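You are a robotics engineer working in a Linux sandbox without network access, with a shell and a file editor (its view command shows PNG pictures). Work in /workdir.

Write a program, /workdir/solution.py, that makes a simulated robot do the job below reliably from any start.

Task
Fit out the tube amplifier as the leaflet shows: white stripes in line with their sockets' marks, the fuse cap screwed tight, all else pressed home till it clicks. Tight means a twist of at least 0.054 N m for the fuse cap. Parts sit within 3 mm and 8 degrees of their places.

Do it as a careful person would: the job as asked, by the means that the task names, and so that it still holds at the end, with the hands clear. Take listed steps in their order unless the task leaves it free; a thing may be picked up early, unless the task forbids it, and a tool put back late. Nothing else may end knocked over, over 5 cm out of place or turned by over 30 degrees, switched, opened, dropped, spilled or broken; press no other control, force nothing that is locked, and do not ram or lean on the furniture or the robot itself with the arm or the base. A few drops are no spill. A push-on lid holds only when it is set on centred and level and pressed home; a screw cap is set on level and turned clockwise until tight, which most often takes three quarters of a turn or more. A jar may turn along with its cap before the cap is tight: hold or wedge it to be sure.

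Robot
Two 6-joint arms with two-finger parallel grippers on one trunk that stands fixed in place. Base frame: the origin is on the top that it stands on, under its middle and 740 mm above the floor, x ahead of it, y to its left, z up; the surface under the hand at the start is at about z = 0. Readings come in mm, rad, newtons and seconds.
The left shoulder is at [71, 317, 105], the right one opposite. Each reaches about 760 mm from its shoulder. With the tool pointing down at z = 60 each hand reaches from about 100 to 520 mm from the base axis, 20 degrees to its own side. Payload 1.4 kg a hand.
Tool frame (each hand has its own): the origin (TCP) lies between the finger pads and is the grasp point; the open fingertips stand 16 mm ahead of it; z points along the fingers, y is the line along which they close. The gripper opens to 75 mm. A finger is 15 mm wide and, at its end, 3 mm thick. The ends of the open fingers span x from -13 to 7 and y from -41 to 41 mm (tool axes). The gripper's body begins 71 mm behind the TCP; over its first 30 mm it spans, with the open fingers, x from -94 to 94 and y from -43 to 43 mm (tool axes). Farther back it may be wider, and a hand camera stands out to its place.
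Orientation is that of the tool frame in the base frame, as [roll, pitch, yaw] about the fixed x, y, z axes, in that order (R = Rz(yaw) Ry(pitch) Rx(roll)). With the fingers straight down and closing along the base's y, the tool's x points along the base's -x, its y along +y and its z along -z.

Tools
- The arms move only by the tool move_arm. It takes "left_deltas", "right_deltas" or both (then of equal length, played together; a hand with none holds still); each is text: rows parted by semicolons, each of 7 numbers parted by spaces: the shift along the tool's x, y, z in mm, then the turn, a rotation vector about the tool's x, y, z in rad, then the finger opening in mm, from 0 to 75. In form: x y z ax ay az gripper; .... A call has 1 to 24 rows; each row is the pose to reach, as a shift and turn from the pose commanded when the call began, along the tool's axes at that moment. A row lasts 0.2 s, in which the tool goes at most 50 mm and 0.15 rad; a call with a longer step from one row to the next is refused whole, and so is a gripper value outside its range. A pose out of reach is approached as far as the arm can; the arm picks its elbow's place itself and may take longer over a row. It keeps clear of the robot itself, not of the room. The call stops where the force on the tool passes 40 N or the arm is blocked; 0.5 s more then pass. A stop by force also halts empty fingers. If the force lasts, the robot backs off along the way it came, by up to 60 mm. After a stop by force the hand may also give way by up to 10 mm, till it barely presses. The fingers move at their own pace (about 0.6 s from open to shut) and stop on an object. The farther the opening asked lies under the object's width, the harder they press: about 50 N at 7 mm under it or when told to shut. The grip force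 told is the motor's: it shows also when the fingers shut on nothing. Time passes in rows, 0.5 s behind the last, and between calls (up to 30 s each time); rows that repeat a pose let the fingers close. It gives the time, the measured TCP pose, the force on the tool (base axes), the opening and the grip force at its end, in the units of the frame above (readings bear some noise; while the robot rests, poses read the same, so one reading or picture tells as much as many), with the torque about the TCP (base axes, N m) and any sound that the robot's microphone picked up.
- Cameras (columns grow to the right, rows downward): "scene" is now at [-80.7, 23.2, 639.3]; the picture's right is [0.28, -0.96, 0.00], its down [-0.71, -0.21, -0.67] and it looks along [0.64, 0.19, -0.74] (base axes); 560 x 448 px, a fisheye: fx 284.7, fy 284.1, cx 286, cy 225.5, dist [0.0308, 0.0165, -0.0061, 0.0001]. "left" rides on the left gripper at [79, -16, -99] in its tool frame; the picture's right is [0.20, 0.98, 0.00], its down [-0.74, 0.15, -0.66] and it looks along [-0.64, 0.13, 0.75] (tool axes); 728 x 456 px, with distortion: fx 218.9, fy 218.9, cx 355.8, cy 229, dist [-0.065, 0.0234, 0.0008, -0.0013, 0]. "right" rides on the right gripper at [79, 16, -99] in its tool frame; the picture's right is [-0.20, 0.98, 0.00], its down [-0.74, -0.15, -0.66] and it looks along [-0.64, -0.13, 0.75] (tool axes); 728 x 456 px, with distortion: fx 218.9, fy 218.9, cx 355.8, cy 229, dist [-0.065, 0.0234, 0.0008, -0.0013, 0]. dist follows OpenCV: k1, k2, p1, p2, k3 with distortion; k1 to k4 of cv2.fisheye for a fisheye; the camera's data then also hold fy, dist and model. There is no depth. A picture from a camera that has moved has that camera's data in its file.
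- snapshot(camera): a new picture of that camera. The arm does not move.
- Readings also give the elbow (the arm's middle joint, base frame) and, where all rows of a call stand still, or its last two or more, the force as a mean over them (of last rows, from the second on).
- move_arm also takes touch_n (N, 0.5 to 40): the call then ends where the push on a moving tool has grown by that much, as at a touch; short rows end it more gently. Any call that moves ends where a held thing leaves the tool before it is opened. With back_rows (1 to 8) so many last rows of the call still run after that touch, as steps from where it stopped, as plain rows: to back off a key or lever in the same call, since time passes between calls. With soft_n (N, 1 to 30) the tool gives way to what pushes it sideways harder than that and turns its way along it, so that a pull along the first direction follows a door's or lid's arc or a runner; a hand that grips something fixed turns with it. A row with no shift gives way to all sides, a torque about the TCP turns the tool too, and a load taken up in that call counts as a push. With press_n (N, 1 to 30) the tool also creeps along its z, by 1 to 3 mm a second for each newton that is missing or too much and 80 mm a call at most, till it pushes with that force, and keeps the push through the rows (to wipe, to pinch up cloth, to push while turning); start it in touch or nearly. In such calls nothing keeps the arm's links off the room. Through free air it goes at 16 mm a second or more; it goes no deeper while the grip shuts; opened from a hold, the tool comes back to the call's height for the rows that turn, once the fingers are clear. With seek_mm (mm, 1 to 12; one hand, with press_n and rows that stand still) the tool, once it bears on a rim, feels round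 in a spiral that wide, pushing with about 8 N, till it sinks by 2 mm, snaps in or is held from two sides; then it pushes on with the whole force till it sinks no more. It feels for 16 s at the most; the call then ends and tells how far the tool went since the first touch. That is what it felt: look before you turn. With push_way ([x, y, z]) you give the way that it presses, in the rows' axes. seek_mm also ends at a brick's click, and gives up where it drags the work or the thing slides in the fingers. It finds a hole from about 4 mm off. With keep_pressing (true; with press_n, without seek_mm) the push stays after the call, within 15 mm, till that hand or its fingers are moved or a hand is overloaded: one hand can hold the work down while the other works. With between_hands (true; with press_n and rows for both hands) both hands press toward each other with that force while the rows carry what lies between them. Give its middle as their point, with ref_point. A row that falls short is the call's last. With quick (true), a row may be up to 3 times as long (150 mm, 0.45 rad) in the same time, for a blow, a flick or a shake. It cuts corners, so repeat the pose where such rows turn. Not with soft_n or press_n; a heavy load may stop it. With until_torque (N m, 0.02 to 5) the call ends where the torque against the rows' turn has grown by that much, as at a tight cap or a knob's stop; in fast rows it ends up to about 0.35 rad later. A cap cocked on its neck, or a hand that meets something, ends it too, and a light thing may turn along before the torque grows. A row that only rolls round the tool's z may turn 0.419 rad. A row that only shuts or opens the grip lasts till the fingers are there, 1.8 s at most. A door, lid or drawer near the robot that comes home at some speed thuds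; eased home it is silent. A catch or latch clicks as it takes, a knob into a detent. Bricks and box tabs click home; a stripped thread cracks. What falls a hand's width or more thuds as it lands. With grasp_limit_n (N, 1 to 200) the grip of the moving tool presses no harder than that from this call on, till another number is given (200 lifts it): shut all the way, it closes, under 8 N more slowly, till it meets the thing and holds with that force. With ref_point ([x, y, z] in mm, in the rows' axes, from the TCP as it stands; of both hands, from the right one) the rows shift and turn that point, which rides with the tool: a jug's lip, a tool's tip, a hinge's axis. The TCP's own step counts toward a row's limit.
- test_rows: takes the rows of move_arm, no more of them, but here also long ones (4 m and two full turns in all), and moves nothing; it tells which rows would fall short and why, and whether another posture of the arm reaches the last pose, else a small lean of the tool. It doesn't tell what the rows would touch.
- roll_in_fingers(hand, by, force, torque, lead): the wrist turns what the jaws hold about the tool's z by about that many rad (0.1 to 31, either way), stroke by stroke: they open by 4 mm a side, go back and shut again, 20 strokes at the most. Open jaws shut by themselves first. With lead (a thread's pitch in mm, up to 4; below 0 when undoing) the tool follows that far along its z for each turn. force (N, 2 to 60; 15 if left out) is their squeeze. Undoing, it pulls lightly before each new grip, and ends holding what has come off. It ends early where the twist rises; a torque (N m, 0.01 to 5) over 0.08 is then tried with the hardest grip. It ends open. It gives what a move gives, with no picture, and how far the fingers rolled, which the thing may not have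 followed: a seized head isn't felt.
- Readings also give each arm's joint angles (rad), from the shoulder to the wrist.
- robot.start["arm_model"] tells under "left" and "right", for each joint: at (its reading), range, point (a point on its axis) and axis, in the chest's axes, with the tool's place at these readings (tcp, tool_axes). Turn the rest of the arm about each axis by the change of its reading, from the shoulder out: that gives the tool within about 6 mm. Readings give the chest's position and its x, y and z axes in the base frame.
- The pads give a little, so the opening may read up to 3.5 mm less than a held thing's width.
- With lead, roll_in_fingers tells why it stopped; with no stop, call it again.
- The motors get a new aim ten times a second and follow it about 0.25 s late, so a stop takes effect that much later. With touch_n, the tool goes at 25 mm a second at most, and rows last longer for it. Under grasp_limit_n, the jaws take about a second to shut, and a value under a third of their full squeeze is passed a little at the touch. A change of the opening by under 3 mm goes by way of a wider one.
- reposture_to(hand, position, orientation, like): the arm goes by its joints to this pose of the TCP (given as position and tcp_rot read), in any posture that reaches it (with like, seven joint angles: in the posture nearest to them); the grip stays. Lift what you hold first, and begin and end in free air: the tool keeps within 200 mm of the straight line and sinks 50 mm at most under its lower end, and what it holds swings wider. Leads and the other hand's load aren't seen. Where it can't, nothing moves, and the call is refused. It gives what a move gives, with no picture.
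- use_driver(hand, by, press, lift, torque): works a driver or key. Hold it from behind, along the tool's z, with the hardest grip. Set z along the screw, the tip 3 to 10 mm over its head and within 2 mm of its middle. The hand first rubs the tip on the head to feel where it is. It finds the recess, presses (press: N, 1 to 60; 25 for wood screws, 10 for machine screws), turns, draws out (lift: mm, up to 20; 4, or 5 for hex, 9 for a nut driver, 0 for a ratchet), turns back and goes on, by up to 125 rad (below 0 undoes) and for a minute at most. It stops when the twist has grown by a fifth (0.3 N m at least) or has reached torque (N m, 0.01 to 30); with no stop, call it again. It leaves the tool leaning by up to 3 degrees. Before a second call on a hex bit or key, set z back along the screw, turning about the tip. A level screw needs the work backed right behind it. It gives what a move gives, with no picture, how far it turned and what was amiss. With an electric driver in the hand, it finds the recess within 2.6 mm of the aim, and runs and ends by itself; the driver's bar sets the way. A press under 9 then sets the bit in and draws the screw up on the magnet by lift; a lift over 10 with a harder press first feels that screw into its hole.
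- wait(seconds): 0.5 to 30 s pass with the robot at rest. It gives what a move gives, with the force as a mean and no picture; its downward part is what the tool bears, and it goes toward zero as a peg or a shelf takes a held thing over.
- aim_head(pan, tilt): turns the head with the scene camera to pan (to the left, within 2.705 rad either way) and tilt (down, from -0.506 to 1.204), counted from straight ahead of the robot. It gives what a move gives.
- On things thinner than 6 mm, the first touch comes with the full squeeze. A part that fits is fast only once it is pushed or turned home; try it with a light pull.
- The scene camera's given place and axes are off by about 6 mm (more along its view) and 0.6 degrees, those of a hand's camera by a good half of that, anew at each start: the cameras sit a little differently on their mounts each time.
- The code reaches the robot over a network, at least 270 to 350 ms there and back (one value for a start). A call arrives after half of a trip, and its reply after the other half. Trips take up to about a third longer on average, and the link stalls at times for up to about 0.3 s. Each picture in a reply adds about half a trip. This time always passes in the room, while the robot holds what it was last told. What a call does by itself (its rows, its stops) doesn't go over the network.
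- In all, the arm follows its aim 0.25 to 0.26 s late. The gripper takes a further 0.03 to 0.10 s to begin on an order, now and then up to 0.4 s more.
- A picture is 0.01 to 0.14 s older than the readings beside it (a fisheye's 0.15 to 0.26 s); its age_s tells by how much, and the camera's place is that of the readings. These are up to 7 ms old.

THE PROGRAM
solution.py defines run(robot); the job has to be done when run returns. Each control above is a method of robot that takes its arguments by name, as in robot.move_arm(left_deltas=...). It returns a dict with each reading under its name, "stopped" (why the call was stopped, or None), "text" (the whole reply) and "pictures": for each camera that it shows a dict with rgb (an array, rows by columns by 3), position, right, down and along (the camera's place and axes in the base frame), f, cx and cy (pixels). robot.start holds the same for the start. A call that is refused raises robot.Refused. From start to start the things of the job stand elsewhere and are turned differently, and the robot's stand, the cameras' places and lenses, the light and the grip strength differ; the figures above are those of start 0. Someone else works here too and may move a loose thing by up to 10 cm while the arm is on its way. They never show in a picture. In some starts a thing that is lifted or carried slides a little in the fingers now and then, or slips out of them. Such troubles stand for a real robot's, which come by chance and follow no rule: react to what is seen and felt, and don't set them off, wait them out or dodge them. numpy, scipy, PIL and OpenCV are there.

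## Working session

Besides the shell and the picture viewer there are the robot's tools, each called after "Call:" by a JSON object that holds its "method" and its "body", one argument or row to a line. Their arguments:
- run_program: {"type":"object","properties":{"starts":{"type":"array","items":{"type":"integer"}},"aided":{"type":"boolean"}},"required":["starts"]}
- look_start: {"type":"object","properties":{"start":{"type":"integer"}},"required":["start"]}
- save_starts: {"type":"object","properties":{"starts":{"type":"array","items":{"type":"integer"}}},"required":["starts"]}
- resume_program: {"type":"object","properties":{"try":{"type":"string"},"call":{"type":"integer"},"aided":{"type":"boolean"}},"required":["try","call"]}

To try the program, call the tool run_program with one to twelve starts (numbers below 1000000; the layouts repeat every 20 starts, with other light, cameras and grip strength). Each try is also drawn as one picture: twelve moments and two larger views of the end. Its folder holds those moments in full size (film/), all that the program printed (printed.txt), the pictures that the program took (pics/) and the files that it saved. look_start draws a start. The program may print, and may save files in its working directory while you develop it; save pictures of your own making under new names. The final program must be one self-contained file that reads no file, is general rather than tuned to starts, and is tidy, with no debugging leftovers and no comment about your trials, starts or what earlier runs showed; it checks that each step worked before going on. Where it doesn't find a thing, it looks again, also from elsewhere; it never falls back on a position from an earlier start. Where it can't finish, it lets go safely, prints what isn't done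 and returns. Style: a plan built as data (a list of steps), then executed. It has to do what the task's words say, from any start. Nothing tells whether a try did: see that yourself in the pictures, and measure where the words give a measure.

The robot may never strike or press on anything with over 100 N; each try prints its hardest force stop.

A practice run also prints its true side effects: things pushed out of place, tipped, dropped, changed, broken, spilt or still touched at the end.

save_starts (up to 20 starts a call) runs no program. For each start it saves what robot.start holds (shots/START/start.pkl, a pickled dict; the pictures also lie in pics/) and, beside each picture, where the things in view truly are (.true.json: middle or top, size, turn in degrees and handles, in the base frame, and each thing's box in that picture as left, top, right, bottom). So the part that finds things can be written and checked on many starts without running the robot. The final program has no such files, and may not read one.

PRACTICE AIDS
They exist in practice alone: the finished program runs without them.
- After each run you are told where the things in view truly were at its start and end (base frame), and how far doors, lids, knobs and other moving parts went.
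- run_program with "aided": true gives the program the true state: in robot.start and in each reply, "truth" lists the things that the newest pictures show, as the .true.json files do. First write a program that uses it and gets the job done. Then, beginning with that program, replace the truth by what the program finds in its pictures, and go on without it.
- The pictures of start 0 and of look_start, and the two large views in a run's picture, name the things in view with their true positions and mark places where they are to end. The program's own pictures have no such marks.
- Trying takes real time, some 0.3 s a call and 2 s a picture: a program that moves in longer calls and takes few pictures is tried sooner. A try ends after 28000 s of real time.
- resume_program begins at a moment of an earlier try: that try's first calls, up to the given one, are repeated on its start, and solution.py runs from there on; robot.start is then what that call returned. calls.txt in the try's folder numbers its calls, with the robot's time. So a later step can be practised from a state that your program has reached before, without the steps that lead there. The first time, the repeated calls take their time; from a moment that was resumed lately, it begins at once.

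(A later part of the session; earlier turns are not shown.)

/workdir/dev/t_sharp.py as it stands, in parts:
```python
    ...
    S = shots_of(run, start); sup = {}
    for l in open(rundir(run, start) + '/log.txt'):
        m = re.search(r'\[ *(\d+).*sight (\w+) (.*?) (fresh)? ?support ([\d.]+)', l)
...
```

View /workdir/runs/031_start2014/film/11_1122s.png

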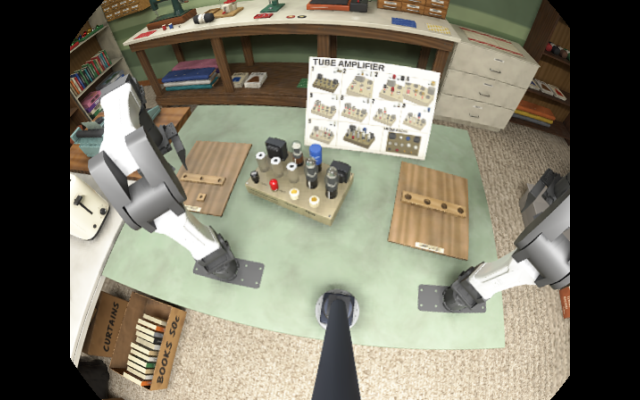

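Call:
{"method": "run_program", "body": {
  "starts": [51004,51005,51006,51007,51008,51009,51010,51011,77714,77728,77749,77757]
}}

```text
start 51004: the program ran to its end; ended at 1070 s after 491 calls; force stops 0; side effects: none; picture: runs/032_start51004/film.png
truly, at the start (base frame, mm): amplifier chassis middle [374.0, 175.0, 54.0], turned -106.0 degrees; glass fuse middle [257.0, 583.0, 24.0], turned -87.0 degrees; pilot bulb middle [263.0, 463.0, 22.0], turned -87.0 degrees; fuse cap middle [260.0, 523.0, 20.0], turned -87.0 degrees; pilot dome middle [266.0, 403.0, 27.0], turned -87.0 degrees; round control knob middle [268.0, -178.0, 18.0], turned -95.0 degrees; round control knob middle [261.0, -257.0, 18.0], turned -95.0 degrees; small tube middle [328.0, 566.0, 38.0], turned -87.0 degrees; small tube middle [331.0, 496.0, 38.0], turned -87.0 degrees; small tube middle [335.0, 426.0, 38.0], turned -87.0 degrees; tube shield middle [398.0, 570.0, 38.0], turned -87.0 degrees; tube shield middle [401.0, 500.0, 38.0], turned -87.0 degrees; tube shield middle [405.0, 430.0, 38.0], turned -87.0 degrees; rectifier tube middle [357.0, -141.0, 54.0], turned -60.0 degrees; can capacitor middle [352.0, -201.0, 54.0], turned -145.0 degrees; output tube middle [346.0, -255.0, 64.0], turned -120.0 degrees
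truly, at the end (base frame, mm): amplifier chassis middle [374.0, 175.0, 54.0], turned -106.0 degrees; fuse cap middle [346.0, 298.0, 72.0], turned -58.0 degrees; pilot dome middle [328.0, 236.0, 65.0], turned -127.0 degrees; round control knob middle [310.0, 173.0, 59.0], turned -36.0 degrees; round control knob middle [294.0, 115.0, 59.0], turned -106.0 degrees; tube shield middle [397.0, 289.0, 76.0], turned -144.0 degrees; tube shield middle [382.0, 239.0, 76.0], turned -86.0 degrees; tube shield middle [368.0, 189.0, 76.0], turned -127.0 degrees; rectifier tube middle [434.0, 190.0, 91.0], turned -106.0 degrees; can capacitor middle [417.0, 132.0, 92.0], turned -107.0 degrees; output tube middle [358.0, 133.0, 101.0], turned -105.0 degrees; output tube middle [333.0, 75.0, 101.0], turned -104.0 degrees; amplifier parts board middle [361.0, 498.0, 10.0], turned -87.0 degrees; amplifier parts board middle [349.0, -226.0, 11.0], turned -95.0 degrees; toaster browning dial middle [130.0, 832.0, 38.0], turned to 100.0 degrees (shut 0.0, open 250.0)
truly, parts that move: toaster browning dial turns from 0 (shut) to 250 (open) degrees: 100 at the start, 100 to 100 on the way, 100 at the end
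The amplifier is fitted out.

start 51005: the program ran to its end; ended at 1065 s after 500 calls; force stops 0; side effects: none; picture: runs/032_start51005/film.png
truly, at the start (base frame, mm): amplifier chassis middle [361.0, 188.0, 54.0], turned -91.0 degrees; glass fuse middle [252.0, 577.0, 24.0], turned -86.0 degrees; pilot bulb middle [260.0, 457.0, 22.0], turned -86.0 degrees; fuse cap middle [256.0, 517.0, 20.0], turned -86.0 degrees; pilot dome middle [265.0, 397.0, 27.0], turned -86.0 degrees; round control knob middle [258.0, -189.0, 18.0], turned -93.0 degrees; round control knob middle [255.0, -269.0, 18.0], turned -93.0 degrees; small tube middle [323.0, 562.0, 38.0], turned -86.0 degrees; small tube middle [328.0, 492.0, 38.0], turned -86.0 degrees; small tube middle [333.0, 422.0, 38.0], turned -86.0 degrees; tube shield middle [393.0, 567.0, 38.0], turned -86.0 degrees; tube shield middle [398.0, 497.0, 38.0], turned -86.0 degrees; tube shield middle [403.0, 427.0, 38.0], turned -86.0 degrees; rectifier tube middle [345.0, -148.0, 54.0], turned -58.0 degrees; can capacitor middle [342.0, -208.0, 54.0], turned -143.0 degrees; output tube middle [340.0, -263.0, 64.0], turned -118.0 degrees
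truly, at the end (base frame, mm): amplifier chassis middle [361.0, 188.0, 54.0], turned -91.0 degrees; fuse cap middle [302.0, 299.0, 72.0], turned -57.0 degrees; pilot dome middle [301.0, 234.0, 65.0], turned -132.0 degrees; round control knob middle [299.0, 169.0, 59.0], turned -41.0 degrees; round control knob middle [298.0, 109.0, 59.0], turned -111.0 degrees; tube shield middle [353.0, 303.0, 76.0], turned -131.0 degrees; tube shield middle [352.0, 251.0, 76.0], turned 169.0 degrees; tube shield middle [351.0, 199.0, 76.0], turned -131.0 degrees; rectifier tube middle [414.0, 217.0, 91.0], turned -92.0 degrees; can capacitor middle [414.0, 156.0, 92.0], turned -92.0 degrees; output tube middle [356.0, 143.0, 101.0], turned -90.0 degrees; output tube middle [347.0, 80.0, 101.0], turned -92.0 degrees; amplifier parts board middle [358.0, 494.0, 10.0], turned -86.0 degrees; amplifier parts board middle [341.0, -233.0, 11.0], turned -93.0 degrees; toaster browning dial middle [130.0, 832.0, 38.0], turned to 100.0 degrees (shut 0.0, open 250.0)
truly, parts that move: toaster browning dial turns from 0 (shut) to 250 (open) degrees: 100 at the start, 100 to 100 on the way, 100 at the end
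The amplifier is fitted out.

start 51006: the program ran to its end; ended at 1038 s after 499 calls; force stops 0; side effects: none; picture: runs/032_start51006/film.png
truly, at the start (base frame, mm): amplifier chassis middle [353.0, 154.0, 54.0], turned -96.0 degrees; glass fuse middle [260.0, 530.0, 24.0], turned -90.0 degrees; pilot bulb middle [260.0, 410.0, 22.0], turned -90.0 degrees; fuse cap middle [260.0, 470.0, 20.0], turned -90.0 degrees; pilot dome middle [260.0, 350.0, 27.0], turned -90.0 degrees; round control knob middle [260.0, -258.0, 18.0], turned -94.0 degrees; round control knob middle [254.0, -337.0, 18.0], turned -94.0 degrees; small tube middle [330.0, 510.0, 38.0], turned -90.0 degrees; small tube middle [330.0, 440.0, 38.0], turned -90.0 degrees; small tube middle [330.0, 370.0, 38.0], turned -90.0 degrees; tube shield middle [400.0, 510.0, 38.0], turned -90.0 degrees; tube shield middle [400.0, 440.0, 38.0], turned -90.0 degrees; tube shield middle [400.0, 370.0, 38.0], turned -90.0 degrees; rectifier tube middle [348.0, -219.0, 54.0], turned -59.0 degrees; can capacitor middle [344.0, -279.0, 54.0], turned -144.0 degrees; output tube middle [339.0, -334.0, 64.0], turned -119.0 degrees
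truly, at the end (base frame, mm): amplifier chassis middle [353.0, 154.0, 54.0], turned -96.0 degrees; fuse cap middle [303.0, 270.0, 72.0], turned -69.0 degrees; pilot dome middle [297.0, 205.0, 65.0], turned -126.0 degrees; round control knob middle [290.0, 140.0, 59.0], turned -26.0 degrees; round control knob middle [284.0, 81.0, 59.0], turned 55.0 degrees; tube shield middle [355.0, 270.0, 76.0], turned -126.0 degrees; tube shield middle [349.0, 218.0, 76.0], turned -176.0 degrees; tube shield middle [344.0, 166.0, 76.0], turned -106.0 degrees; rectifier tube middle [409.0, 179.0, 91.0], turned -96.0 degrees; can capacitor middle [404.0, 119.0, 91.0], turned -96.0 degrees; output tube middle [345.0, 110.0, 101.0], turned -96.0 degrees; output tube middle [330.0, 48.0, 101.0], turned -97.0 degrees; amplifier parts board middle [360.0, 440.0, 10.0], turned -90.0 degrees; amplifier parts board middle [342.0, -304.0, 11.0], turned -94.0 degrees; toaster browning dial middle [130.0, 782.0, 38.0], turned to 100.0 degrees (shut 0.0, open 250.0); toaster cancel button middle [70.0, 785.0, 38.0], slid to -0.0 (shut 0.0, open 2.0)
truly, parts that move: toaster browning dial turns from 0 (shut) to 250 (open) degrees: 100 at the start, 100 to 100 on the way, 100 at the end; toaster cancel button slides from 0 (shut) to 2 (open) mm: -0 at the start, -0 to -0 on the way, -0 at the end
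The amplifier is fitted out.

start 51007: the program ran to its end; ended at 1027 s after 487 calls; force stops 0; side effects: none; picture: runs/032_start51007/film.png
truly, at the start (base frame, mm): amplifier chassis middle [331.0, 179.0, 54.0], turned -86.0 degrees; glass fuse middle [250.0, 583.0, 24.0], turned -89.0 degrees; fuse cap middle [251.0, 523.0, 20.0], turned -89.0 degrees; pilot dome middle [252.0, 403.0, 27.0], turned -89.0 degrees; round control knob middle [253.0, -204.0, 18.0], turned -94.0 degrees; round control knob middle [248.0, -284.0, 18.0], turned -94.0 degrees; small tube middle [320.0, 564.0, 38.0], turned -89.0 degrees; small tube middle [321.0, 494.0, 38.0], turned -89.0 degrees; small tube middle [322.0, 424.0, 38.0], turned -89.0 degrees; tube shield middle [390.0, 564.0, 38.0], turned -89.0 degrees; tube shield middle [391.0, 494.0, 38.0], turned -89.0 degrees; tube shield middle [392.0, 424.0, 38.0], turned -89.0 degrees; rectifier tube middle [341.0, -165.0, 54.0], turned -59.0 degrees; can capacitor middle [337.0, -225.0, 54.0], turned -144.0 degrees; output tube middle [333.0, -280.0, 64.0], turned -119.0 degrees; output tube middle [329.0, -334.0, 64.0], turned -34.0 degrees
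truly, at the end (base frame, mm): amplifier chassis middle [331.0, 179.0, 54.0], turned -86.0 degrees; fuse cap middle [264.0, 285.0, 72.0], turned -63.0 degrees; pilot dome middle [268.0, 220.0, 65.0], turned -137.0 degrees; round control knob middle [272.0, 155.0, 59.0], turned -69.0 degrees; round control knob middle [276.0, 95.0, 59.0], turned -106.0 degrees; tube shield middle [314.0, 293.0, 76.0], turned -136.0 degrees; tube shield middle [318.0, 241.0, 76.0], turned -176.0 degrees; tube shield middle [321.0, 189.0, 76.0], turned -137.0 degrees; rectifier tube middle [382.0, 212.0, 91.0], turned -87.0 degrees; can capacitor middle [387.0, 152.0, 91.0], turned -87.0 degrees; output tube middle [330.0, 134.0, 101.0], turned -86.0 degrees; output tube middle [326.0, 70.0, 101.0], turned -87.0 degrees; amplifier parts board middle [351.0, 494.0, 10.0], turned -89.0 degrees; amplifier parts board middle [335.0, -250.0, 11.0], turned -94.0 degrees; toaster browning dial middle [130.0, 832.0, 38.0], turned to 100.0 degrees (shut 0.0, open 250.0)
truly, parts that move: toaster browning dial turns from 0 (shut) to 250 (open) degrees: 100 at the start, 100 to 100 on the way, 100 at the end
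The amplifier is fitted out.

start 51008: the program ran to its end; ended at 1027 s after 484 calls; force stops 0; side effects: none; picture: runs/032_start51008/film.png
truly, at the start (base frame, mm): amplifier chassis middle [309.0, 158.0, 54.0], turned -92.0 degrees; glass fuse middle [217.0, 584.0, 24.0], turned -93.0 degrees; pilot bulb middle [211.0, 464.0, 22.0], turned -93.0 degrees; fuse cap middle [214.0, 524.0, 20.0], turned -93.0 degrees; pilot dome middle [208.0, 404.0, 27.0], turned -93.0 degrees; round control knob middle [213.0, -171.0, 18.0], turned -96.0 degrees; round control knob middle [205.0, -251.0, 18.0], turned -96.0 degrees; small tube middle [286.0, 560.0, 38.0], turned -93.0 degrees; small tube middle [282.0, 490.0, 38.0], turned -93.0 degrees; small tube middle [279.0, 421.0, 38.0], turned -93.0 degrees; tube shield middle [356.0, 557.0, 38.0], turned -93.0 degrees; tube shield middle [352.0, 487.0, 38.0], turned -93.0 degrees; tube shield middle [349.0, 417.0, 38.0], turned -93.0 degrees; rectifier tube middle [302.0, -135.0, 54.0], turned -61.0 degrees; can capacitor middle [296.0, -194.0, 54.0], turned -146.0 degrees; output tube middle [291.0, -249.0, 64.0], turned -121.0 degrees
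truly, at the end (base frame, mm): amplifier chassis middle [309.0, 158.0, 54.0], turned -92.0 degrees; fuse cap middle [251.0, 270.0, 72.0], turned -56.0 degrees; pilot dome middle [249.0, 205.0, 65.0], turned -132.0 degrees; round control knob middle [247.0, 140.0, 59.0], turned -42.0 degrees; round control knob middle [245.0, 80.0, 59.0], turned -101.0 degrees; tube shield middle [303.0, 274.0, 76.0], turned -132.0 degrees; tube shield middle [301.0, 222.0, 76.0], turned 169.0 degrees; tube shield middle [299.0, 170.0, 76.0], turned -162.0 degrees; rectifier tube middle [363.0, 187.0, 91.0], turned -92.0 degrees; can capacitor middle [361.0, 127.0, 91.0], turned -92.0 degrees; output tube middle [303.0, 114.0, 101.0], turned -91.0 degrees; output tube middle [293.0, 51.0, 101.0], turned -90.0 degrees; amplifier parts board middle [312.0, 489.0, 10.0], turned -93.0 degrees; amplifier parts board middle [294.0, -219.0, 11.0], turned -96.0 degrees; toaster browning dial middle [80.0, 832.0, 38.0], turned to 100.0 degrees (shut 0.0, open 250.0)
truly, parts that move: toaster browning dial turns from 0 (shut) to 250 (open) degrees: 100 at the start, 100 to 100 on the way, 100 at the end
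The amplifier is fitted out.

start 51009: the program ran to its end; ended at 1086 s after 491 calls; force stops 0; side effects: none; picture: runs/032_start51009/film.png
truly, at the start (base frame, mm): amplifier chassis middle [309.0, 174.0, 54.0], turned -107.0 degrees; glass fuse middle [208.0, 575.0, 24.0], turned -90.0 degrees; pilot bulb middle [209.0, 455.0, 22.0], turned -90.0 degrees; fuse cap middle [209.0, 515.0, 20.0], turned -90.0 degrees; pilot dome middle [210.0, 395.0, 27.0], turned -90.0 degrees; round control knob middle [226.0, -178.0, 18.0], turned -96.0 degrees; round control knob middle [217.0, -258.0, 18.0], turned -96.0 degrees; small tube middle [278.0, 556.0, 38.0], turned -90.0 degrees; small tube middle [279.0, 486.0, 38.0], turned -90.0 degrees; small tube middle [280.0, 416.0, 38.0], turned -90.0 degrees; tube shield middle [348.0, 557.0, 38.0], turned -90.0 degrees; tube shield middle [349.0, 487.0, 38.0], turned -90.0 degrees; tube shield middle [350.0, 417.0, 38.0], turned -90.0 degrees; rectifier tube middle [315.0, -142.0, 54.0], turned -61.0 degrees; can capacitor middle [309.0, -202.0, 54.0], turned -146.0 degrees; output tube middle [303.0, -257.0, 64.0], turned -121.0 degrees
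truly, at the end (base frame, mm): amplifier chassis middle [309.0, 174.0, 54.0], turned -107.0 degrees; fuse cap middle [283.0, 297.0, 72.0], turned -59.0 degrees; pilot dome middle [264.0, 235.0, 65.0], turned -177.0 degrees; round control knob middle [245.0, 172.0, 59.0], turned -37.0 degrees; round control knob middle [227.0, 115.0, 59.0], turned -96.0 degrees; tube shield middle [333.0, 286.0, 76.0], turned -147.0 degrees; tube shield middle [318.0, 237.0, 76.0], turned -87.0 degrees; tube shield middle [302.0, 187.0, 76.0], turned -137.0 degrees; rectifier tube middle [368.0, 187.0, 91.0], turned -108.0 degrees; can capacitor middle [352.0, 129.0, 91.0], turned -108.0 degrees; output tube middle [292.0, 132.0, 101.0], turned -106.0 degrees; output tube middle [265.0, 74.0, 101.0], turned -107.0 degrees; amplifier parts board middle [309.0, 486.0, 10.0], turned -90.0 degrees; amplifier parts board middle [306.0, -227.0, 11.0], turned -96.0 degrees; toaster browning dial middle [80.0, 832.0, 38.0], turned to 100.0 degrees (shut 0.0, open 250.0)
truly, parts that move: toaster browning dial turns from 0 (shut) to 250 (open) degrees: 100 at the start, 100 to 100 on the way, 100 at the end
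The amplifier is fitted out.

start 51010: the program ran to its end; ended at 1052 s after 501 calls; force stops 0; side effects: none; picture: runs/032_start51010/film.png
truly, at the start (base frame, mm): amplifier chassis middle [275.0, 168.0, 54.0], turned -105.0 degrees; glass fuse middle [210.0, 580.0, 24.0], turned -90.0 degrees; pilot bulb middle [210.0, 460.0, 22.0], turned -90.0 degrees; fuse cap middle [210.0, 520.0, 20.0], turned -90.0 degrees; pilot dome middle [210.0, 400.0, 27.0], turned -90.0 degrees; round control knob middle [214.0, -216.0, 18.0], turned -89.0 degrees; round control knob middle [215.0, -296.0, 18.0], turned -89.0 degrees; small tube middle [280.0, 560.0, 38.0], turned -90.0 degrees; small tube middle [280.0, 490.0, 38.0], turned -90.0 degrees; small tube middle [280.0, 420.0, 38.0], turned -90.0 degrees; tube shield middle [350.0, 560.0, 38.0], turned -90.0 degrees; tube shield middle [350.0, 490.0, 38.0], turned -90.0 degrees; tube shield middle [350.0, 420.0, 38.0], turned -90.0 degrees; rectifier tube middle [299.0, -170.0, 54.0], turned -54.0 degrees; can capacitor middle [299.0, -230.0, 54.0], turned -139.0 degrees; output tube middle [300.0, -285.0, 64.0], turned -114.0 degrees
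truly, at the end (base frame, mm): amplifier chassis middle [275.0, 168.0, 54.0], turned -105.0 degrees; fuse cap middle [246.0, 290.0, 72.0], turned -64.0 degrees; pilot dome middle [228.0, 227.0, 65.0], turned 175.0 degrees; round control knob middle [211.0, 165.0, 59.0], turned 5.0 degrees; round control knob middle [195.0, 107.0, 59.0], turned -95.0 degrees; tube shield middle [296.0, 281.0, 76.0], turned -145.0 degrees; tube shield middle [282.0, 231.0, 76.0], turned -146.0 degrees; tube shield middle [268.0, 181.0, 76.0], turned -126.0 degrees; rectifier tube middle [334.0, 183.0, 91.0], turned -106.0 degrees; can capacitor middle [320.0, 124.0, 91.0], turned -106.0 degrees; output tube middle [259.0, 125.0, 101.0], turned -106.0 degrees; output tube middle [235.0, 67.0, 101.0], turned -106.0 degrees; amplifier parts board middle [310.0, 490.0, 10.0], turned -90.0 degrees; amplifier parts board middle [300.0, -254.0, 11.0], turned -89.0 degrees; toaster browning dial middle [80.0, 832.0, 38.0], turned to 100.0 degrees (shut 0.0, open 250.0)
truly, parts that move: toaster browning dial turns from 0 (shut) to 250 (open) degrees: 100 at the start, 100 to 100 on the way, 100 at the end
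The amplifier is fitted out.

start 51011: the program ran to its end; ended at 1048 s after 492 calls; force stops 0; side effects: none; picture: runs/032_start51011/film.png
truly, at the start (base frame, mm): amplifier chassis middle [289.0, 183.0, 54.0], turned -95.0 degrees; glass fuse middle [208.0, 568.0, 24.0], turned -87.0 degrees; pilot bulb middle [214.0, 449.0, 22.0], turned -87.0 degrees; fuse cap middle [211.0, 509.0, 20.0], turned -87.0 degrees; pilot dome middle [217.0, 389.0, 27.0], turned -87.0 degrees; round control knob middle [219.0, -185.0, 18.0], turned -85.0 degrees; round control knob middle [226.0, -264.0, 18.0], turned -85.0 degrees; small tube middle [279.0, 552.0, 38.0], turned -87.0 degrees; small tube middle [283.0, 482.0, 38.0], turned -87.0 degrees; small tube middle [286.0, 412.0, 38.0], turned -87.0 degrees; tube shield middle [349.0, 555.0, 38.0], turned -87.0 degrees; tube shield middle [352.0, 485.0, 38.0], turned -87.0 degrees; tube shield middle [356.0, 415.0, 38.0], turned -87.0 degrees; rectifier tube middle [299.0, -132.0, 54.0], turned -50.0 degrees; can capacitor middle [305.0, -192.0, 54.0], turned -135.0 degrees; output tube middle [310.0, -246.0, 64.0], turned -110.0 degrees
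truly, at the end (base frame, mm): amplifier chassis middle [289.0, 183.0, 54.0], turned -95.0 degrees; fuse cap middle [237.0, 297.0, 72.0], turned -162.0 degrees; pilot dome middle [232.0, 233.0, 65.0], turned -155.0 degrees; round control knob middle [227.0, 168.0, 59.0], turned -45.0 degrees; round control knob middle [222.0, 108.0, 59.0], turned -105.0 degrees; tube shield middle [288.0, 298.0, 76.0], turned -134.0 degrees; tube shield middle [284.0, 246.0, 76.0], turned 175.0 degrees; tube shield middle [280.0, 195.0, 76.0], turned -155.0 degrees; rectifier tube middle [344.0, 209.0, 91.0], turned -94.0 degrees; can capacitor middle [342.0, 149.0, 91.0], turned -95.0 degrees; output tube middle [281.0, 138.0, 101.0], turned -93.0 degrees; output tube middle [268.0, 76.0, 101.0], turned -95.0 degrees; amplifier parts board middle [312.0, 483.0, 10.0], turned -87.0 degrees; amplifier parts board middle [307.0, -217.0, 11.0], turned -85.0 degrees; toaster browning dial middle [80.0, 832.0, 38.0], turned to 100.0 degrees (shut 0.0, open 250.0)
truly, parts that move: toaster browning dial turns from 0 (shut) to 250 (open) degrees: 100 at the start, 100 to 100 on the way, 100 at the end
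The amplifier is fitted out.

start 77714: the program ran to its end; ended at 1106 s after 521 calls; force stops 0; side effects: none; picture: runs/032_start77714/film.png
truly, at the start (base frame, mm): amplifier chassis middle [349.0, 157.0, 54.0], turned -106.0 degrees; glass fuse middle [260.0, 580.0, 24.0], turned -90.0 degrees; fuse cap middle [260.0, 520.0, 20.0], turned -90.0 degrees; pilot dome middle [260.0, 400.0, 27.0], turned -90.0 degrees; round control knob middle [260.0, -200.0, 18.0], turned -98.0 degrees; round control knob middle [248.0, -280.0, 18.0], turned -98.0 degrees; small tube middle [330.0, 560.0, 38.0], turned -90.0 degrees; small tube middle [330.0, 490.0, 38.0], turned -90.0 degrees; small tube middle [330.0, 420.0, 38.0], turned -90.0 degrees; tube shield middle [400.0, 560.0, 38.0], turned -90.0 degrees; tube shield middle [400.0, 490.0, 38.0], turned -90.0 degrees; tube shield middle [400.0, 420.0, 38.0], turned -90.0 degrees; rectifier tube middle [350.0, -168.0, 54.0], turned -63.0 degrees; can capacitor middle [342.0, -228.0, 54.0], turned -148.0 degrees; output tube middle [334.0, -282.0, 64.0], turned -123.0 degrees; output tube middle [325.0, -336.0, 64.0], turned -38.0 degrees
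truly, at the end (base frame, mm): amplifier chassis middle [349.0, 157.0, 54.0], turned -106.0 degrees; fuse cap middle [321.0, 280.0, 72.0], turned -63.0 degrees; pilot dome middle [303.0, 217.0, 65.0], turned -126.0 degrees; round control knob middle [285.0, 155.0, 59.0], turned -67.0 degrees; round control knob middle [268.0, 97.0, 59.0], turned -106.0 degrees; tube shield middle [371.0, 271.0, 76.0], turned -145.0 degrees; tube shield middle [357.0, 221.0, 76.0], turned -136.0 degrees; tube shield middle [342.0, 171.0, 76.0], turned -126.0 degrees; rectifier tube middle [408.0, 171.0, 91.0], turned -107.0 degrees; can capacitor middle [392.0, 114.0, 91.0], turned -107.0 degrees; output tube middle [333.0, 115.0, 101.0], turned -106.0 degrees; output tube middle [308.0, 57.0, 101.0], turned -107.0 degrees; amplifier parts board middle [360.0, 490.0, 10.0], turned -90.0 degrees; amplifier parts board middle [338.0, -252.0, 11.0], turned -98.0 degrees; toaster browning dial middle [130.0, 832.0, 38.0], turned to 100.0 degrees (shut 0.0, open 250.0); toaster cancel button middle [70.0, 835.0, 38.0], slid to -0.0 (shut 0.0, open 2.0)
truly, parts that move: toaster browning dial turns from 0 (shut) to 250 (open) degrees: 100 at the start, 100 to 100 on the way, 100 at the end; toaster cancel button slides from 0 (shut) to 2 (open) mm: -0 at the start, -0 to -0 on the way, -0 at the end
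The amplifier is fitted out.

start 77728: the program ran to its end; ended at 1038 s after 478 calls; force stops 0; side effects: none; picture: runs/032_start77728/film.png
truly, at the start (base frame, mm): amplifier chassis middle [309.0, 158.0, 54.0], turned -92.0 degrees; glass fuse middle [217.0, 584.0, 24.0], turned -93.0 degrees; pilot bulb middle [211.0, 464.0, 22.0], turned -93.0 degrees; fuse cap middle [214.0, 524.0, 20.0], turned -93.0 degrees; pilot dome middle [208.0, 404.0, 27.0], turned -93.0 degrees; round control knob middle [213.0, -171.0, 18.0], turned -96.0 degrees; round control knob middle [205.0, -251.0, 18.0], turned -96.0 degrees; small tube middle [286.0, 560.0, 38.0], turned -93.0 degrees; small tube middle [282.0, 490.0, 38.0], turned -93.0 degrees; small tube middle [279.0, 421.0, 38.0], turned -93.0 degrees; tube shield middle [356.0, 557.0, 38.0], turned -93.0 degrees; tube shield middle [352.0, 487.0, 38.0], turned -93.0 degrees; tube shield middle [349.0, 417.0, 38.0], turned -93.0 degrees; rectifier tube middle [302.0, -135.0, 54.0], turned -61.0 degrees; can capacitor middle [296.0, -194.0, 54.0], turned -146.0 degrees; output tube middle [291.0, -249.0, 64.0], turned -121.0 degrees
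truly, at the end (base frame, mm): amplifier chassis middle [309.0, 158.0, 54.0], turned -92.0 degrees; fuse cap middle [252.0, 270.0, 72.0], turned -68.0 degrees; pilot dome middle [249.0, 205.0, 65.0], turned -152.0 degrees; round control knob middle [247.0, 140.0, 59.0], turned -42.0 degrees; round control knob middle [245.0, 80.0, 59.0], turned -101.0 degrees; tube shield middle [303.0, 274.0, 76.0], turned -140.0 degrees; tube shield middle [301.0, 222.0, 76.0], turned 169.0 degrees; tube shield middle [299.0, 170.0, 76.0], turned -162.0 degrees; rectifier tube middle [363.0, 187.0, 91.0], turned -92.0 degrees; can capacitor middle [362.0, 127.0, 91.0], turned -93.0 degrees; output tube middle [304.0, 114.0, 101.0], turned -92.0 degrees; output tube middle [293.0, 51.0, 101.0], turned -90.0 degrees; amplifier parts board middle [312.0, 489.0, 10.0], turned -93.0 degrees; amplifier parts board middle [294.0, -219.0, 11.0], turned -96.0 degrees; toaster browning dial middle [80.0, 832.0, 38.0], turned to 100.0 degrees (shut 0.0, open 250.0)
truly, parts that move: toaster browning dial turns from 0 (shut) to 250 (open) degrees: 100 at the start, 100 to 100 on the way, 100 at the end
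The amplifier is fitted out.

start 77749: the program ran to its end; ended at 1070 s after 507 calls; force stops 0; side effects: none; picture: runs/032_start77749/film.png
truly, at the start (base frame, mm): amplifier chassis middle [309.0, 174.0, 54.0], turned -107.0 degrees; glass fuse middle [208.0, 575.0, 24.0], turned -90.0 degrees; pilot bulb middle [209.0, 455.0, 22.0], turned -90.0 degrees; fuse cap middle [209.0, 515.0, 20.0], turned -90.0 degrees; pilot dome middle [210.0, 395.0, 27.0], turned -90.0 degrees; round control knob middle [226.0, -178.0, 18.0], turned -96.0 degrees; round control knob middle [217.0, -258.0, 18.0], turned -96.0 degrees; small tube middle [278.0, 556.0, 38.0], turned -90.0 degrees; small tube middle [279.0, 486.0, 38.0], turned -90.0 degrees; small tube middle [280.0, 416.0, 38.0], turned -90.0 degrees; tube shield middle [348.0, 557.0, 38.0], turned -90.0 degrees; tube shield middle [349.0, 487.0, 38.0], turned -90.0 degrees; tube shield middle [350.0, 417.0, 38.0], turned -90.0 degrees; rectifier tube middle [315.0, -142.0, 54.0], turned -61.0 degrees; can capacitor middle [309.0, -202.0, 54.0], turned -146.0 degrees; output tube middle [303.0, -257.0, 64.0], turned -121.0 degrees
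truly, at the end (base frame, mm): amplifier chassis middle [309.0, 173.0, 54.0], turned -107.0 degrees; fuse cap middle [283.0, 297.0, 72.0], turned -58.0 degrees; pilot dome middle [264.0, 234.0, 65.0], turned -177.0 degrees; round control knob middle [245.0, 172.0, 59.0], turned -37.0 degrees; round control knob middle [227.0, 115.0, 59.0], turned -97.0 degrees; tube shield middle [333.0, 286.0, 76.0], turned -147.0 degrees; tube shield middle [318.0, 237.0, 76.0], turned -87.0 degrees; tube shield middle [302.0, 187.0, 76.0], turned -128.0 degrees; rectifier tube middle [368.0, 187.0, 91.0], turned -107.0 degrees; can capacitor middle [351.0, 129.0, 91.0], turned -108.0 degrees; output tube middle [292.0, 132.0, 101.0], turned -107.0 degrees; output tube middle [265.0, 74.0, 101.0], turned -106.0 degrees; amplifier parts board middle [309.0, 486.0, 10.0], turned -90.0 degrees; amplifier parts board middle [306.0, -227.0, 11.0], turned -96.0 degrees; toaster browning dial middle [80.0, 832.0, 38.0], turned to 100.0 degrees (shut 0.0, open 250.0)
truly, parts that move: toaster browning dial turns from 0 (shut) to 250 (open) degrees: 100 at the start, 100 to 100 on the way, 100 at the end
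The amplifier is fitted out.

start 77757: the program ran to its end; ended at 1150 s after 538 calls; force stops 0; side effects: none; picture: runs/032_start77757/film.png
truly, at the start (base frame, mm): amplifier chassis middle [301.0, 163.0, 54.0], turned -114.0 degrees; glass fuse middle [202.0, 574.0, 24.0], turned -87.0 degrees; pilot bulb middle [209.0, 454.0, 22.0], turned -87.0 degrees; fuse cap middle [206.0, 514.0, 20.0], turned -87.0 degrees; pilot dome middle [212.0, 394.0, 27.0], turned -87.0 degrees; round control knob middle [216.0, -217.0, 18.0], turned -91.0 degrees; round control knob middle [214.0, -297.0, 18.0], turned -91.0 degrees; small tube middle [273.0, 558.0, 38.0], turned -87.0 degrees; small tube middle [277.0, 488.0, 38.0], turned -87.0 degrees; small tube middle [281.0, 418.0, 38.0], turned -87.0 degrees; tube shield middle [343.0, 562.0, 38.0], turned -87.0 degrees; tube shield middle [347.0, 492.0, 38.0], turned -87.0 degrees; tube shield middle [351.0, 422.0, 38.0], turned -87.0 degrees; rectifier tube middle [302.0, -174.0, 54.0], turned -56.0 degrees; can capacitor middle [301.0, -234.0, 54.0], turned -141.0 degrees; output tube middle [299.0, -289.0, 64.0], turned -117.0 degrees
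truly, at the end (base frame, mm): amplifier chassis middle [301.0, 163.0, 54.0], turned -114.0 degrees; fuse cap middle [291.0, 288.0, 72.0], turned -59.0 degrees; pilot dome middle [264.0, 229.0, 65.0], turned -144.0 degrees; round control knob middle [237.0, 170.0, 59.0], turned -55.0 degrees; round control knob middle [213.0, 115.0, 59.0], turned -104.0 degrees; tube shield middle [339.0, 272.0, 76.0], turned -94.0 degrees; tube shield middle [318.0, 224.0, 76.0], turned -95.0 degrees; tube shield middle [297.0, 177.0, 76.0], turned -134.0 degrees; rectifier tube middle [362.0, 169.0, 91.0], turned -115.0 degrees; can capacitor middle [339.0, 113.0, 91.0], turned -115.0 degrees; output tube middle [279.0, 123.0, 101.0], turned -114.0 degrees; output tube middle [246.0, 69.0, 101.0], turned -114.0 degrees; amplifier parts board middle [307.0, 490.0, 10.0], turned -87.0 degrees; amplifier parts board middle [300.0, -259.0, 11.0], turned -91.0 degrees; toaster browning dial middle [80.0, 832.0, 38.0], turned to 100.0 degrees (shut 0.0, open 250.0)
truly, parts that move: toaster browning dial turns from 0 (shut) to 250 (open) degrees: 100 at the start, 100 to 100 on the way, 100 at the end
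The amplifier is fitted out.
```

```bash
cd /workdir; cat dev/debug.py; ls -d runs/*/log.txt | sed 's#runs/##; s#/log.txt##' | tr '\n' ' '
```

```text
# ---- development only
import pickle, time, traceback
np.set_printoptions(precision=2, suppress=True, linewidth=220)
SHOTS, CALLS, LINES, SLIDES = [], [], [], []
def deg(s): return np.r_[s[:3], np.degrees(s[3:])]
def say(*a):
    LINES.append('[%4d %6.1f] ' % (SPY.n, SPY.t) + ' '.join(str(x) for x in a))
def save():
    open('log.txt', 'w').write('\n'.join(LINES) + '\n'); pickle.dump((CALLS, SHOTS), open('log.pkl', 'wb'))
class Spy:
    def __init__(s, robot): s.r = robot; s.start = robot.start; s.Refused = robot.Refused; s.n = 0; s.t = 0; s.truth = None
    def __getattr__(s, name):
        f = getattr(s.r, name)
        def call(**kw):
            try: r = f(**kw)
            except s.Refused as e:
                say('   REFUSED', name, e); raise
            s.n += 1; s.t = r.get('time', s.t); s.last = r
            CALLS.append((s.n, name, {k: v for k, v in kw.items()}, {k: v for k, v in r.items() if k not in ('pictures', 'text', 'truth')}))
            if r.get('pictures'): s.truth = r.get('truth')
            known = ('left_', 'right_', 'chest', 'head pan', 'time', 'left joints', 'right joints', 'taken')
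            extra = [l for l in r['text'].split('\n') if not l.startswith(known)]
            if extra or r['stopped']: say('   <%s>' % name, r['stopped'], '|', ' | '.join(extra))
            return r
        return call
def hook(cls, name, before=None, after=None):
    f = getattr(cls, name)
    def g(self, *a, **k):
        state = before(self, *a, **k) if before else None
        try: r = f(self, *a, **k)
        except Trouble as e:
            say('   TROUBLE in', name, ':', e); raise
        if after: after(self, state, r, *a, **k)
        return r
    setattr(cls, name, g)
def hl(T): return 'heading %.0f lean %.0f' % (np.degrees(heading_of(T)), np.degrees(np.arccos(-T[2, 2])))
def shot(cell, arm, picture, **more):
    if not hasattr(picture, 'shot'):
        picture.shot = dict(n=SPY.n, hand=arm.name, truth=SPY.truth); SHOTS.append(picture.shot)
    picture.shot.update(mount=arm.mount.copy(), width=arm.width, tool=arm.tool, joints=arm.joints.copy(), held=arm.held and arm.held.name, hold=arm.hold, taken=arm.taken, offsets=arm.offsets,
                        stations=[s.pose for s in cell.bench.stations], parts={p.name: (p.station and p.station.name, p.pose) for p in cell.bench.parts.values()}, **more)
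def _sight(c, before, f, arm, station, picture, but=()):
    before, fresh = before
    say('   sight', arm.name, station.name, 'fresh' * fresh, 'support %.2f n %d' % (f.support, f.count) if f else 'FAILED', deg(step_of(inverse(before) @ inverse(station.pose) @ arm.tool)))
    shot(c, arm, picture, station=station.name, but=[p.name for p in but], before=before)
hook(Cell, 'sight', lambda c, arm, station, *a, **k: (inverse(station.pose) @ arm.tool, arm.travelled), _sight)
def _fit_part(c, _, r, arm, picture, part, at, root, start=None):
    if arm.held is part: SLIDES.append('%.2f/%d' % (r[0].support, r[0].count))
    else: say('      fit_part', part.name, 'support %.2f n %d' % (r[0].support, r[0].count), deg(step_of(inverse(at) @ r[1])))
    shot(c, arm, picture); picture.shot.setdefault('fits', []).append((part.name, at, r[1], r[0].support))
hook(Cell, 'fit_part', None, _fit_part)
def truth_line(c, arm):
    if not SPY.truth or not arm.held: return ''
    T = {}
    ch = [t for t in SPY.truth if t['name'] == 'amplifier chassis']
    if not ch: return ''
    C = flat_pose(*ch[0]['centre'][:2], 0, np.radians(ch[0]['yaw'] + 90))
    mine = inverse(c.bench.chassis.pose) @ arm.tool @ arm.hold; mid = apply(mine, arm.held.kind.height / 2 * UP)
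    t = min(SPY.truth, key=lambda t: np.linalg.norm(apply(inverse(C), t['centre']) - mid))
    return '| truth %s minus mine %s tilt %s/%.1f yaw %.0f/%.0f' % (t['name'], apply(inverse(C), t['centre']) - mid, t['tilt'], np.degrees(tilt_of(mine)), np.degrees(wrap(np.radians(t['yaw'] - ch[0]['yaw']))), np.degrees(yaw_of(mine)))
def _hold(c, before, f, arm, picture):
    mine = inverse(arm.held.socket.in_base()) @ arm.tool @ arm.hold
    say('      slides', ' '.join(SLIDES), 'SLID' * int(abs((inverse(before[1]) @ arm.taken)[2, 3]) > .01)); SLIDES.clear(); before = before[0]
    say('   hold step', deg(step_of(inverse(before) @ arm.hold)), 'foot', mine[:3, 3], truth_line(c, arm)); shot(c, arm, picture)
hook(Cell, 'see_hold', lambda c, arm, p: (arm.hold, arm.taken), _hold)
hook(Cell, 'locate', None, lambda c, _, r, s, p: say('locate', s.name, r, s.pose[:2, 3], round(np.degrees(yaw_of(s.pose)), 1)))
hook(Cell, 'find', None, lambda c, _, r, arm, pic, part, *a, **k: say('   FIND', part.name, r, part.pose[:3, 3]))
hook(Cell, 'travel', lambda c, arm, goal, *a, **k: say('  travel', arm.name, goal[:3, 3].round(), hl(goal)))
hook(Arm, 'approach', None, lambda a, _, r, goal, *x, **k: say('   approach miss', (a.tool - goal)[:3, 3], 'sag', a.sag * 1000))
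hook(Arm, 'find_mount', None, lambda a, _, r, p: say('   mount', a.name, a.mount_known, a.mount[:3, 3]))
hook(Arm, 'shut', None, lambda a, _, r, f: say('   shut: width', a.width, 'force', SPY.last[a.name + '_grip_force']))
hook(Fitter, 'take', lambda c, part: say('TAKE', part.name))
hook(Fitter, 'insert', lambda c, arm, seat, *a, **k: say('INSERT', arm.held.name, 'BACK' * (seat is arm.held.store)))
hook(Fitter, 'inspect', lambda c, part: say('LEAVE', part.name))
SINKING = []
def _sink_end(c, _, r, arm, seat, *a, **k):
    SINKING.clear(); say('  SINK', arm.held.name if arm.held else 'fuse cap', r)
hook(Fitter, 'sink', lambda c, arm, part, *a, **k: SINKING.append((c, part)), _sink_end)
hook(Fitter, 'turn_cap', lambda c, arm, part, *a, **k: SINKING.append((c, part)), _sink_end)
hook(Fitter, 'recover', lambda c, part, trouble, regrip: (SINKING.clear(), say('RECOVER', part.name, trouble, regrip)))
_stripe = stripe_angle
def stripe_angle(picture, view):
    a = _stripe(picture, view); eye = inverse(view)[:3, 3]
    say('      stripe', a and round(np.degrees(a), 1), 'seen from %.0f' % np.degrees(wrap(np.arctan2(eye[1], eye[0]) - np.pi))); return a
def _play(arm, _, r, aims, *a, **k):
    if SINKING:
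        part = SINKING[0][1]
        mine = inverse(part.in_base()) @ arm.tool @ arm.hold
        say('      rows', len(aims), 'foot', deg(step_of(mine)), 'F', SPY.last[arm.name + '_ft_force'], 'Tz', arm.twist, 'w', arm.width)
hook(Arm, 'play', None, _play)
def _init(c, _, r, robot):
    global CELL; CELL = c
hook(Cell, '__init__', None, _init)
_run = run
def run(robot):
    global SPY
    SPY = Spy(robot)
    try: _run(SPY)
    except Exception:
        say(traceback.format_exc()); print(traceback.format_exc()[-400:])
    say('END cpu %.0f' % time.process_time()); print('ended at', SPY.n, SPY.t); save()
015_start0 015_start13 015_start3 015_start9 016_start0 016_start13 016_start3 016_start9 017_start0 017_start13 017_start3 017_start9 018_start20 018_start21 018_start22 018_start23 018_start24 018_start25 018_start26 018_start27 019_start28 019_start29 019_start30 019_start31 019_start32 019_start33 019_start34 019_start35 019_start36 019_start37 019_start38 019_start39 020_start100 020_start101 020_start102 020_start103 020_start104 020_start105 020_start106 020_start107 020_start108 020_start109 020_start110 020_start111 021_start106 022_start106 023_start201 023_start206 025_start1014 025_start1023 026_start300 026_start303 026_start309 026_start317 030_start2008 030_start2009 030_start403 030_start414 
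```

```bash
cd /workdir; for r in 020_start111 019_start31 020_start101 018_start21 030_start2009; do echo "== $r"; awk '/INSERT fuse cap/{f=1} /LEAVE fuse cap/{f=0} f' runs/$r/log.txt | grep -E "Tz|SINK|heard" | sed -E 's/.*Tz ([-0-9.]+) .*/\1/; s/.*SINK fuse cap (True|False)/| \1 \\n/' | tr '\n' ' ' | sed 's/\\n/\n/g' | cut -c1-200; done; for s in 031_start2021 032_start51011 032_start51010; do echo $s; awk '{print $1, $2, $4}' runs/$s/calls.txt | sed -n 95,215p | awk '{printf "%s", ($3=="snapshot"?"S":"m")} END {print ""}'; done
```

```text
== 020_start111
0.0 | True 
 0.08 0.02 -0.01 0.01 0.03 0.1 0.09 0.07 | False 
 0.05 0.09 0.05 0.08 0.08 0.04 0.03 0.07 | False 
 0.05 0.02 0.09 0.04 0.04 0.07 0.02 0.02 | False 
 0.05 -0.06 0.09 0.06 0.05 0.02 0.07 0.08 | False 
 0.04 0.04 0.07 -0.01 0.06 0.02 0.07 0.13 | False 
 0.3 0.32 | True 
 
== 019_start31
0.01 0.0 | True 
 0.07 0.1 0.04 0.06 0.02 0.05 0.07 0.04 | False 
 0.03 0.07 0.04 0.05 0.07 0.09 0.06 0.08 | False 
 0.02 0.05 0.09 0.05 0.04 0.09 0.07 0.06 | False 
 0.09 0.04 0.0 0.07 0.04 0.08 0.05 0.07 | False 
 0.04 0.1 0.05 0.07 0.04 0.11 0.07 0.13 | False 
 0.3 0.27 | True 
 
== 020_start101
-0.02 | True 
 0.07 0.09 0.07 0.07 0.06 0.08 0.09 0.09 | False 
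 0.03 0.1 0.04 0.05 0.08 0.07 0.0 0.09 | False 
 0.06 0.11 0.07 0.08 0.07 0.09 0.07 0.06 | False 
 0.08 0.03 0.07 0.07 0.03 0.05 0.05 0.07 | False 
 0.08 0.06 0.06 0.02 -0.03 0.06 0.11 0.16 | False 
 0.26 0.18 | True 
 
== 018_start21
== 030_start2009
-0.02 | True 
 0.04 0.06 0.04 0.05 0.1 0.05 0.06 0.07 | False 
 0.05 0.02 0.02 0.06 0.08 0.08 0.07 0.09 | False 
 0.05 0.06 0.07 0.07 0.04 0.09 0.04 0.05 | False 
 0.06 0.03 0.03 0.1 0.01 0.04 0.06 0.06 | False 
 0.07 0.05 0.05 0.05 0.06 0.01 0.02 0.13 | False 
 0.33 | True 
 
031_start2021
mSmmmmmmmmmmmmmSmmmmmmmmmmmmmmSmmmmmmmmmmmmmmSmmmmmmmmmmmmmmmSmmmmmmmmmmmmmmSmmmmmmmmSmmmSmSmmmSmmSmmSmmmSmmmSmmmmmmmSmmm
032_start51011
mmmmmmmmSmmmmmmmmmmmmmmmSmmmmmmmmmmmmmmSmmmmmmmmmmmmmmSmmmmmmmmmmmmmmSmmmmmmmSmmmSmSmmSmmSmmSmmmmmmmmmSmmmmSmSmmSmmSmmmSm
032_start51010
mmmmmmmSmmmmmmmmmmmmmmSmmmmmmmmmmmmmmSmmmmmmmmmmmmmmmSmmmmmmmmmmmmmmSmmmmmmSmmmSmSmSmmSmmSmSmmmmmmmmSmmSmSmmSmmSmmSmmSmmm
```

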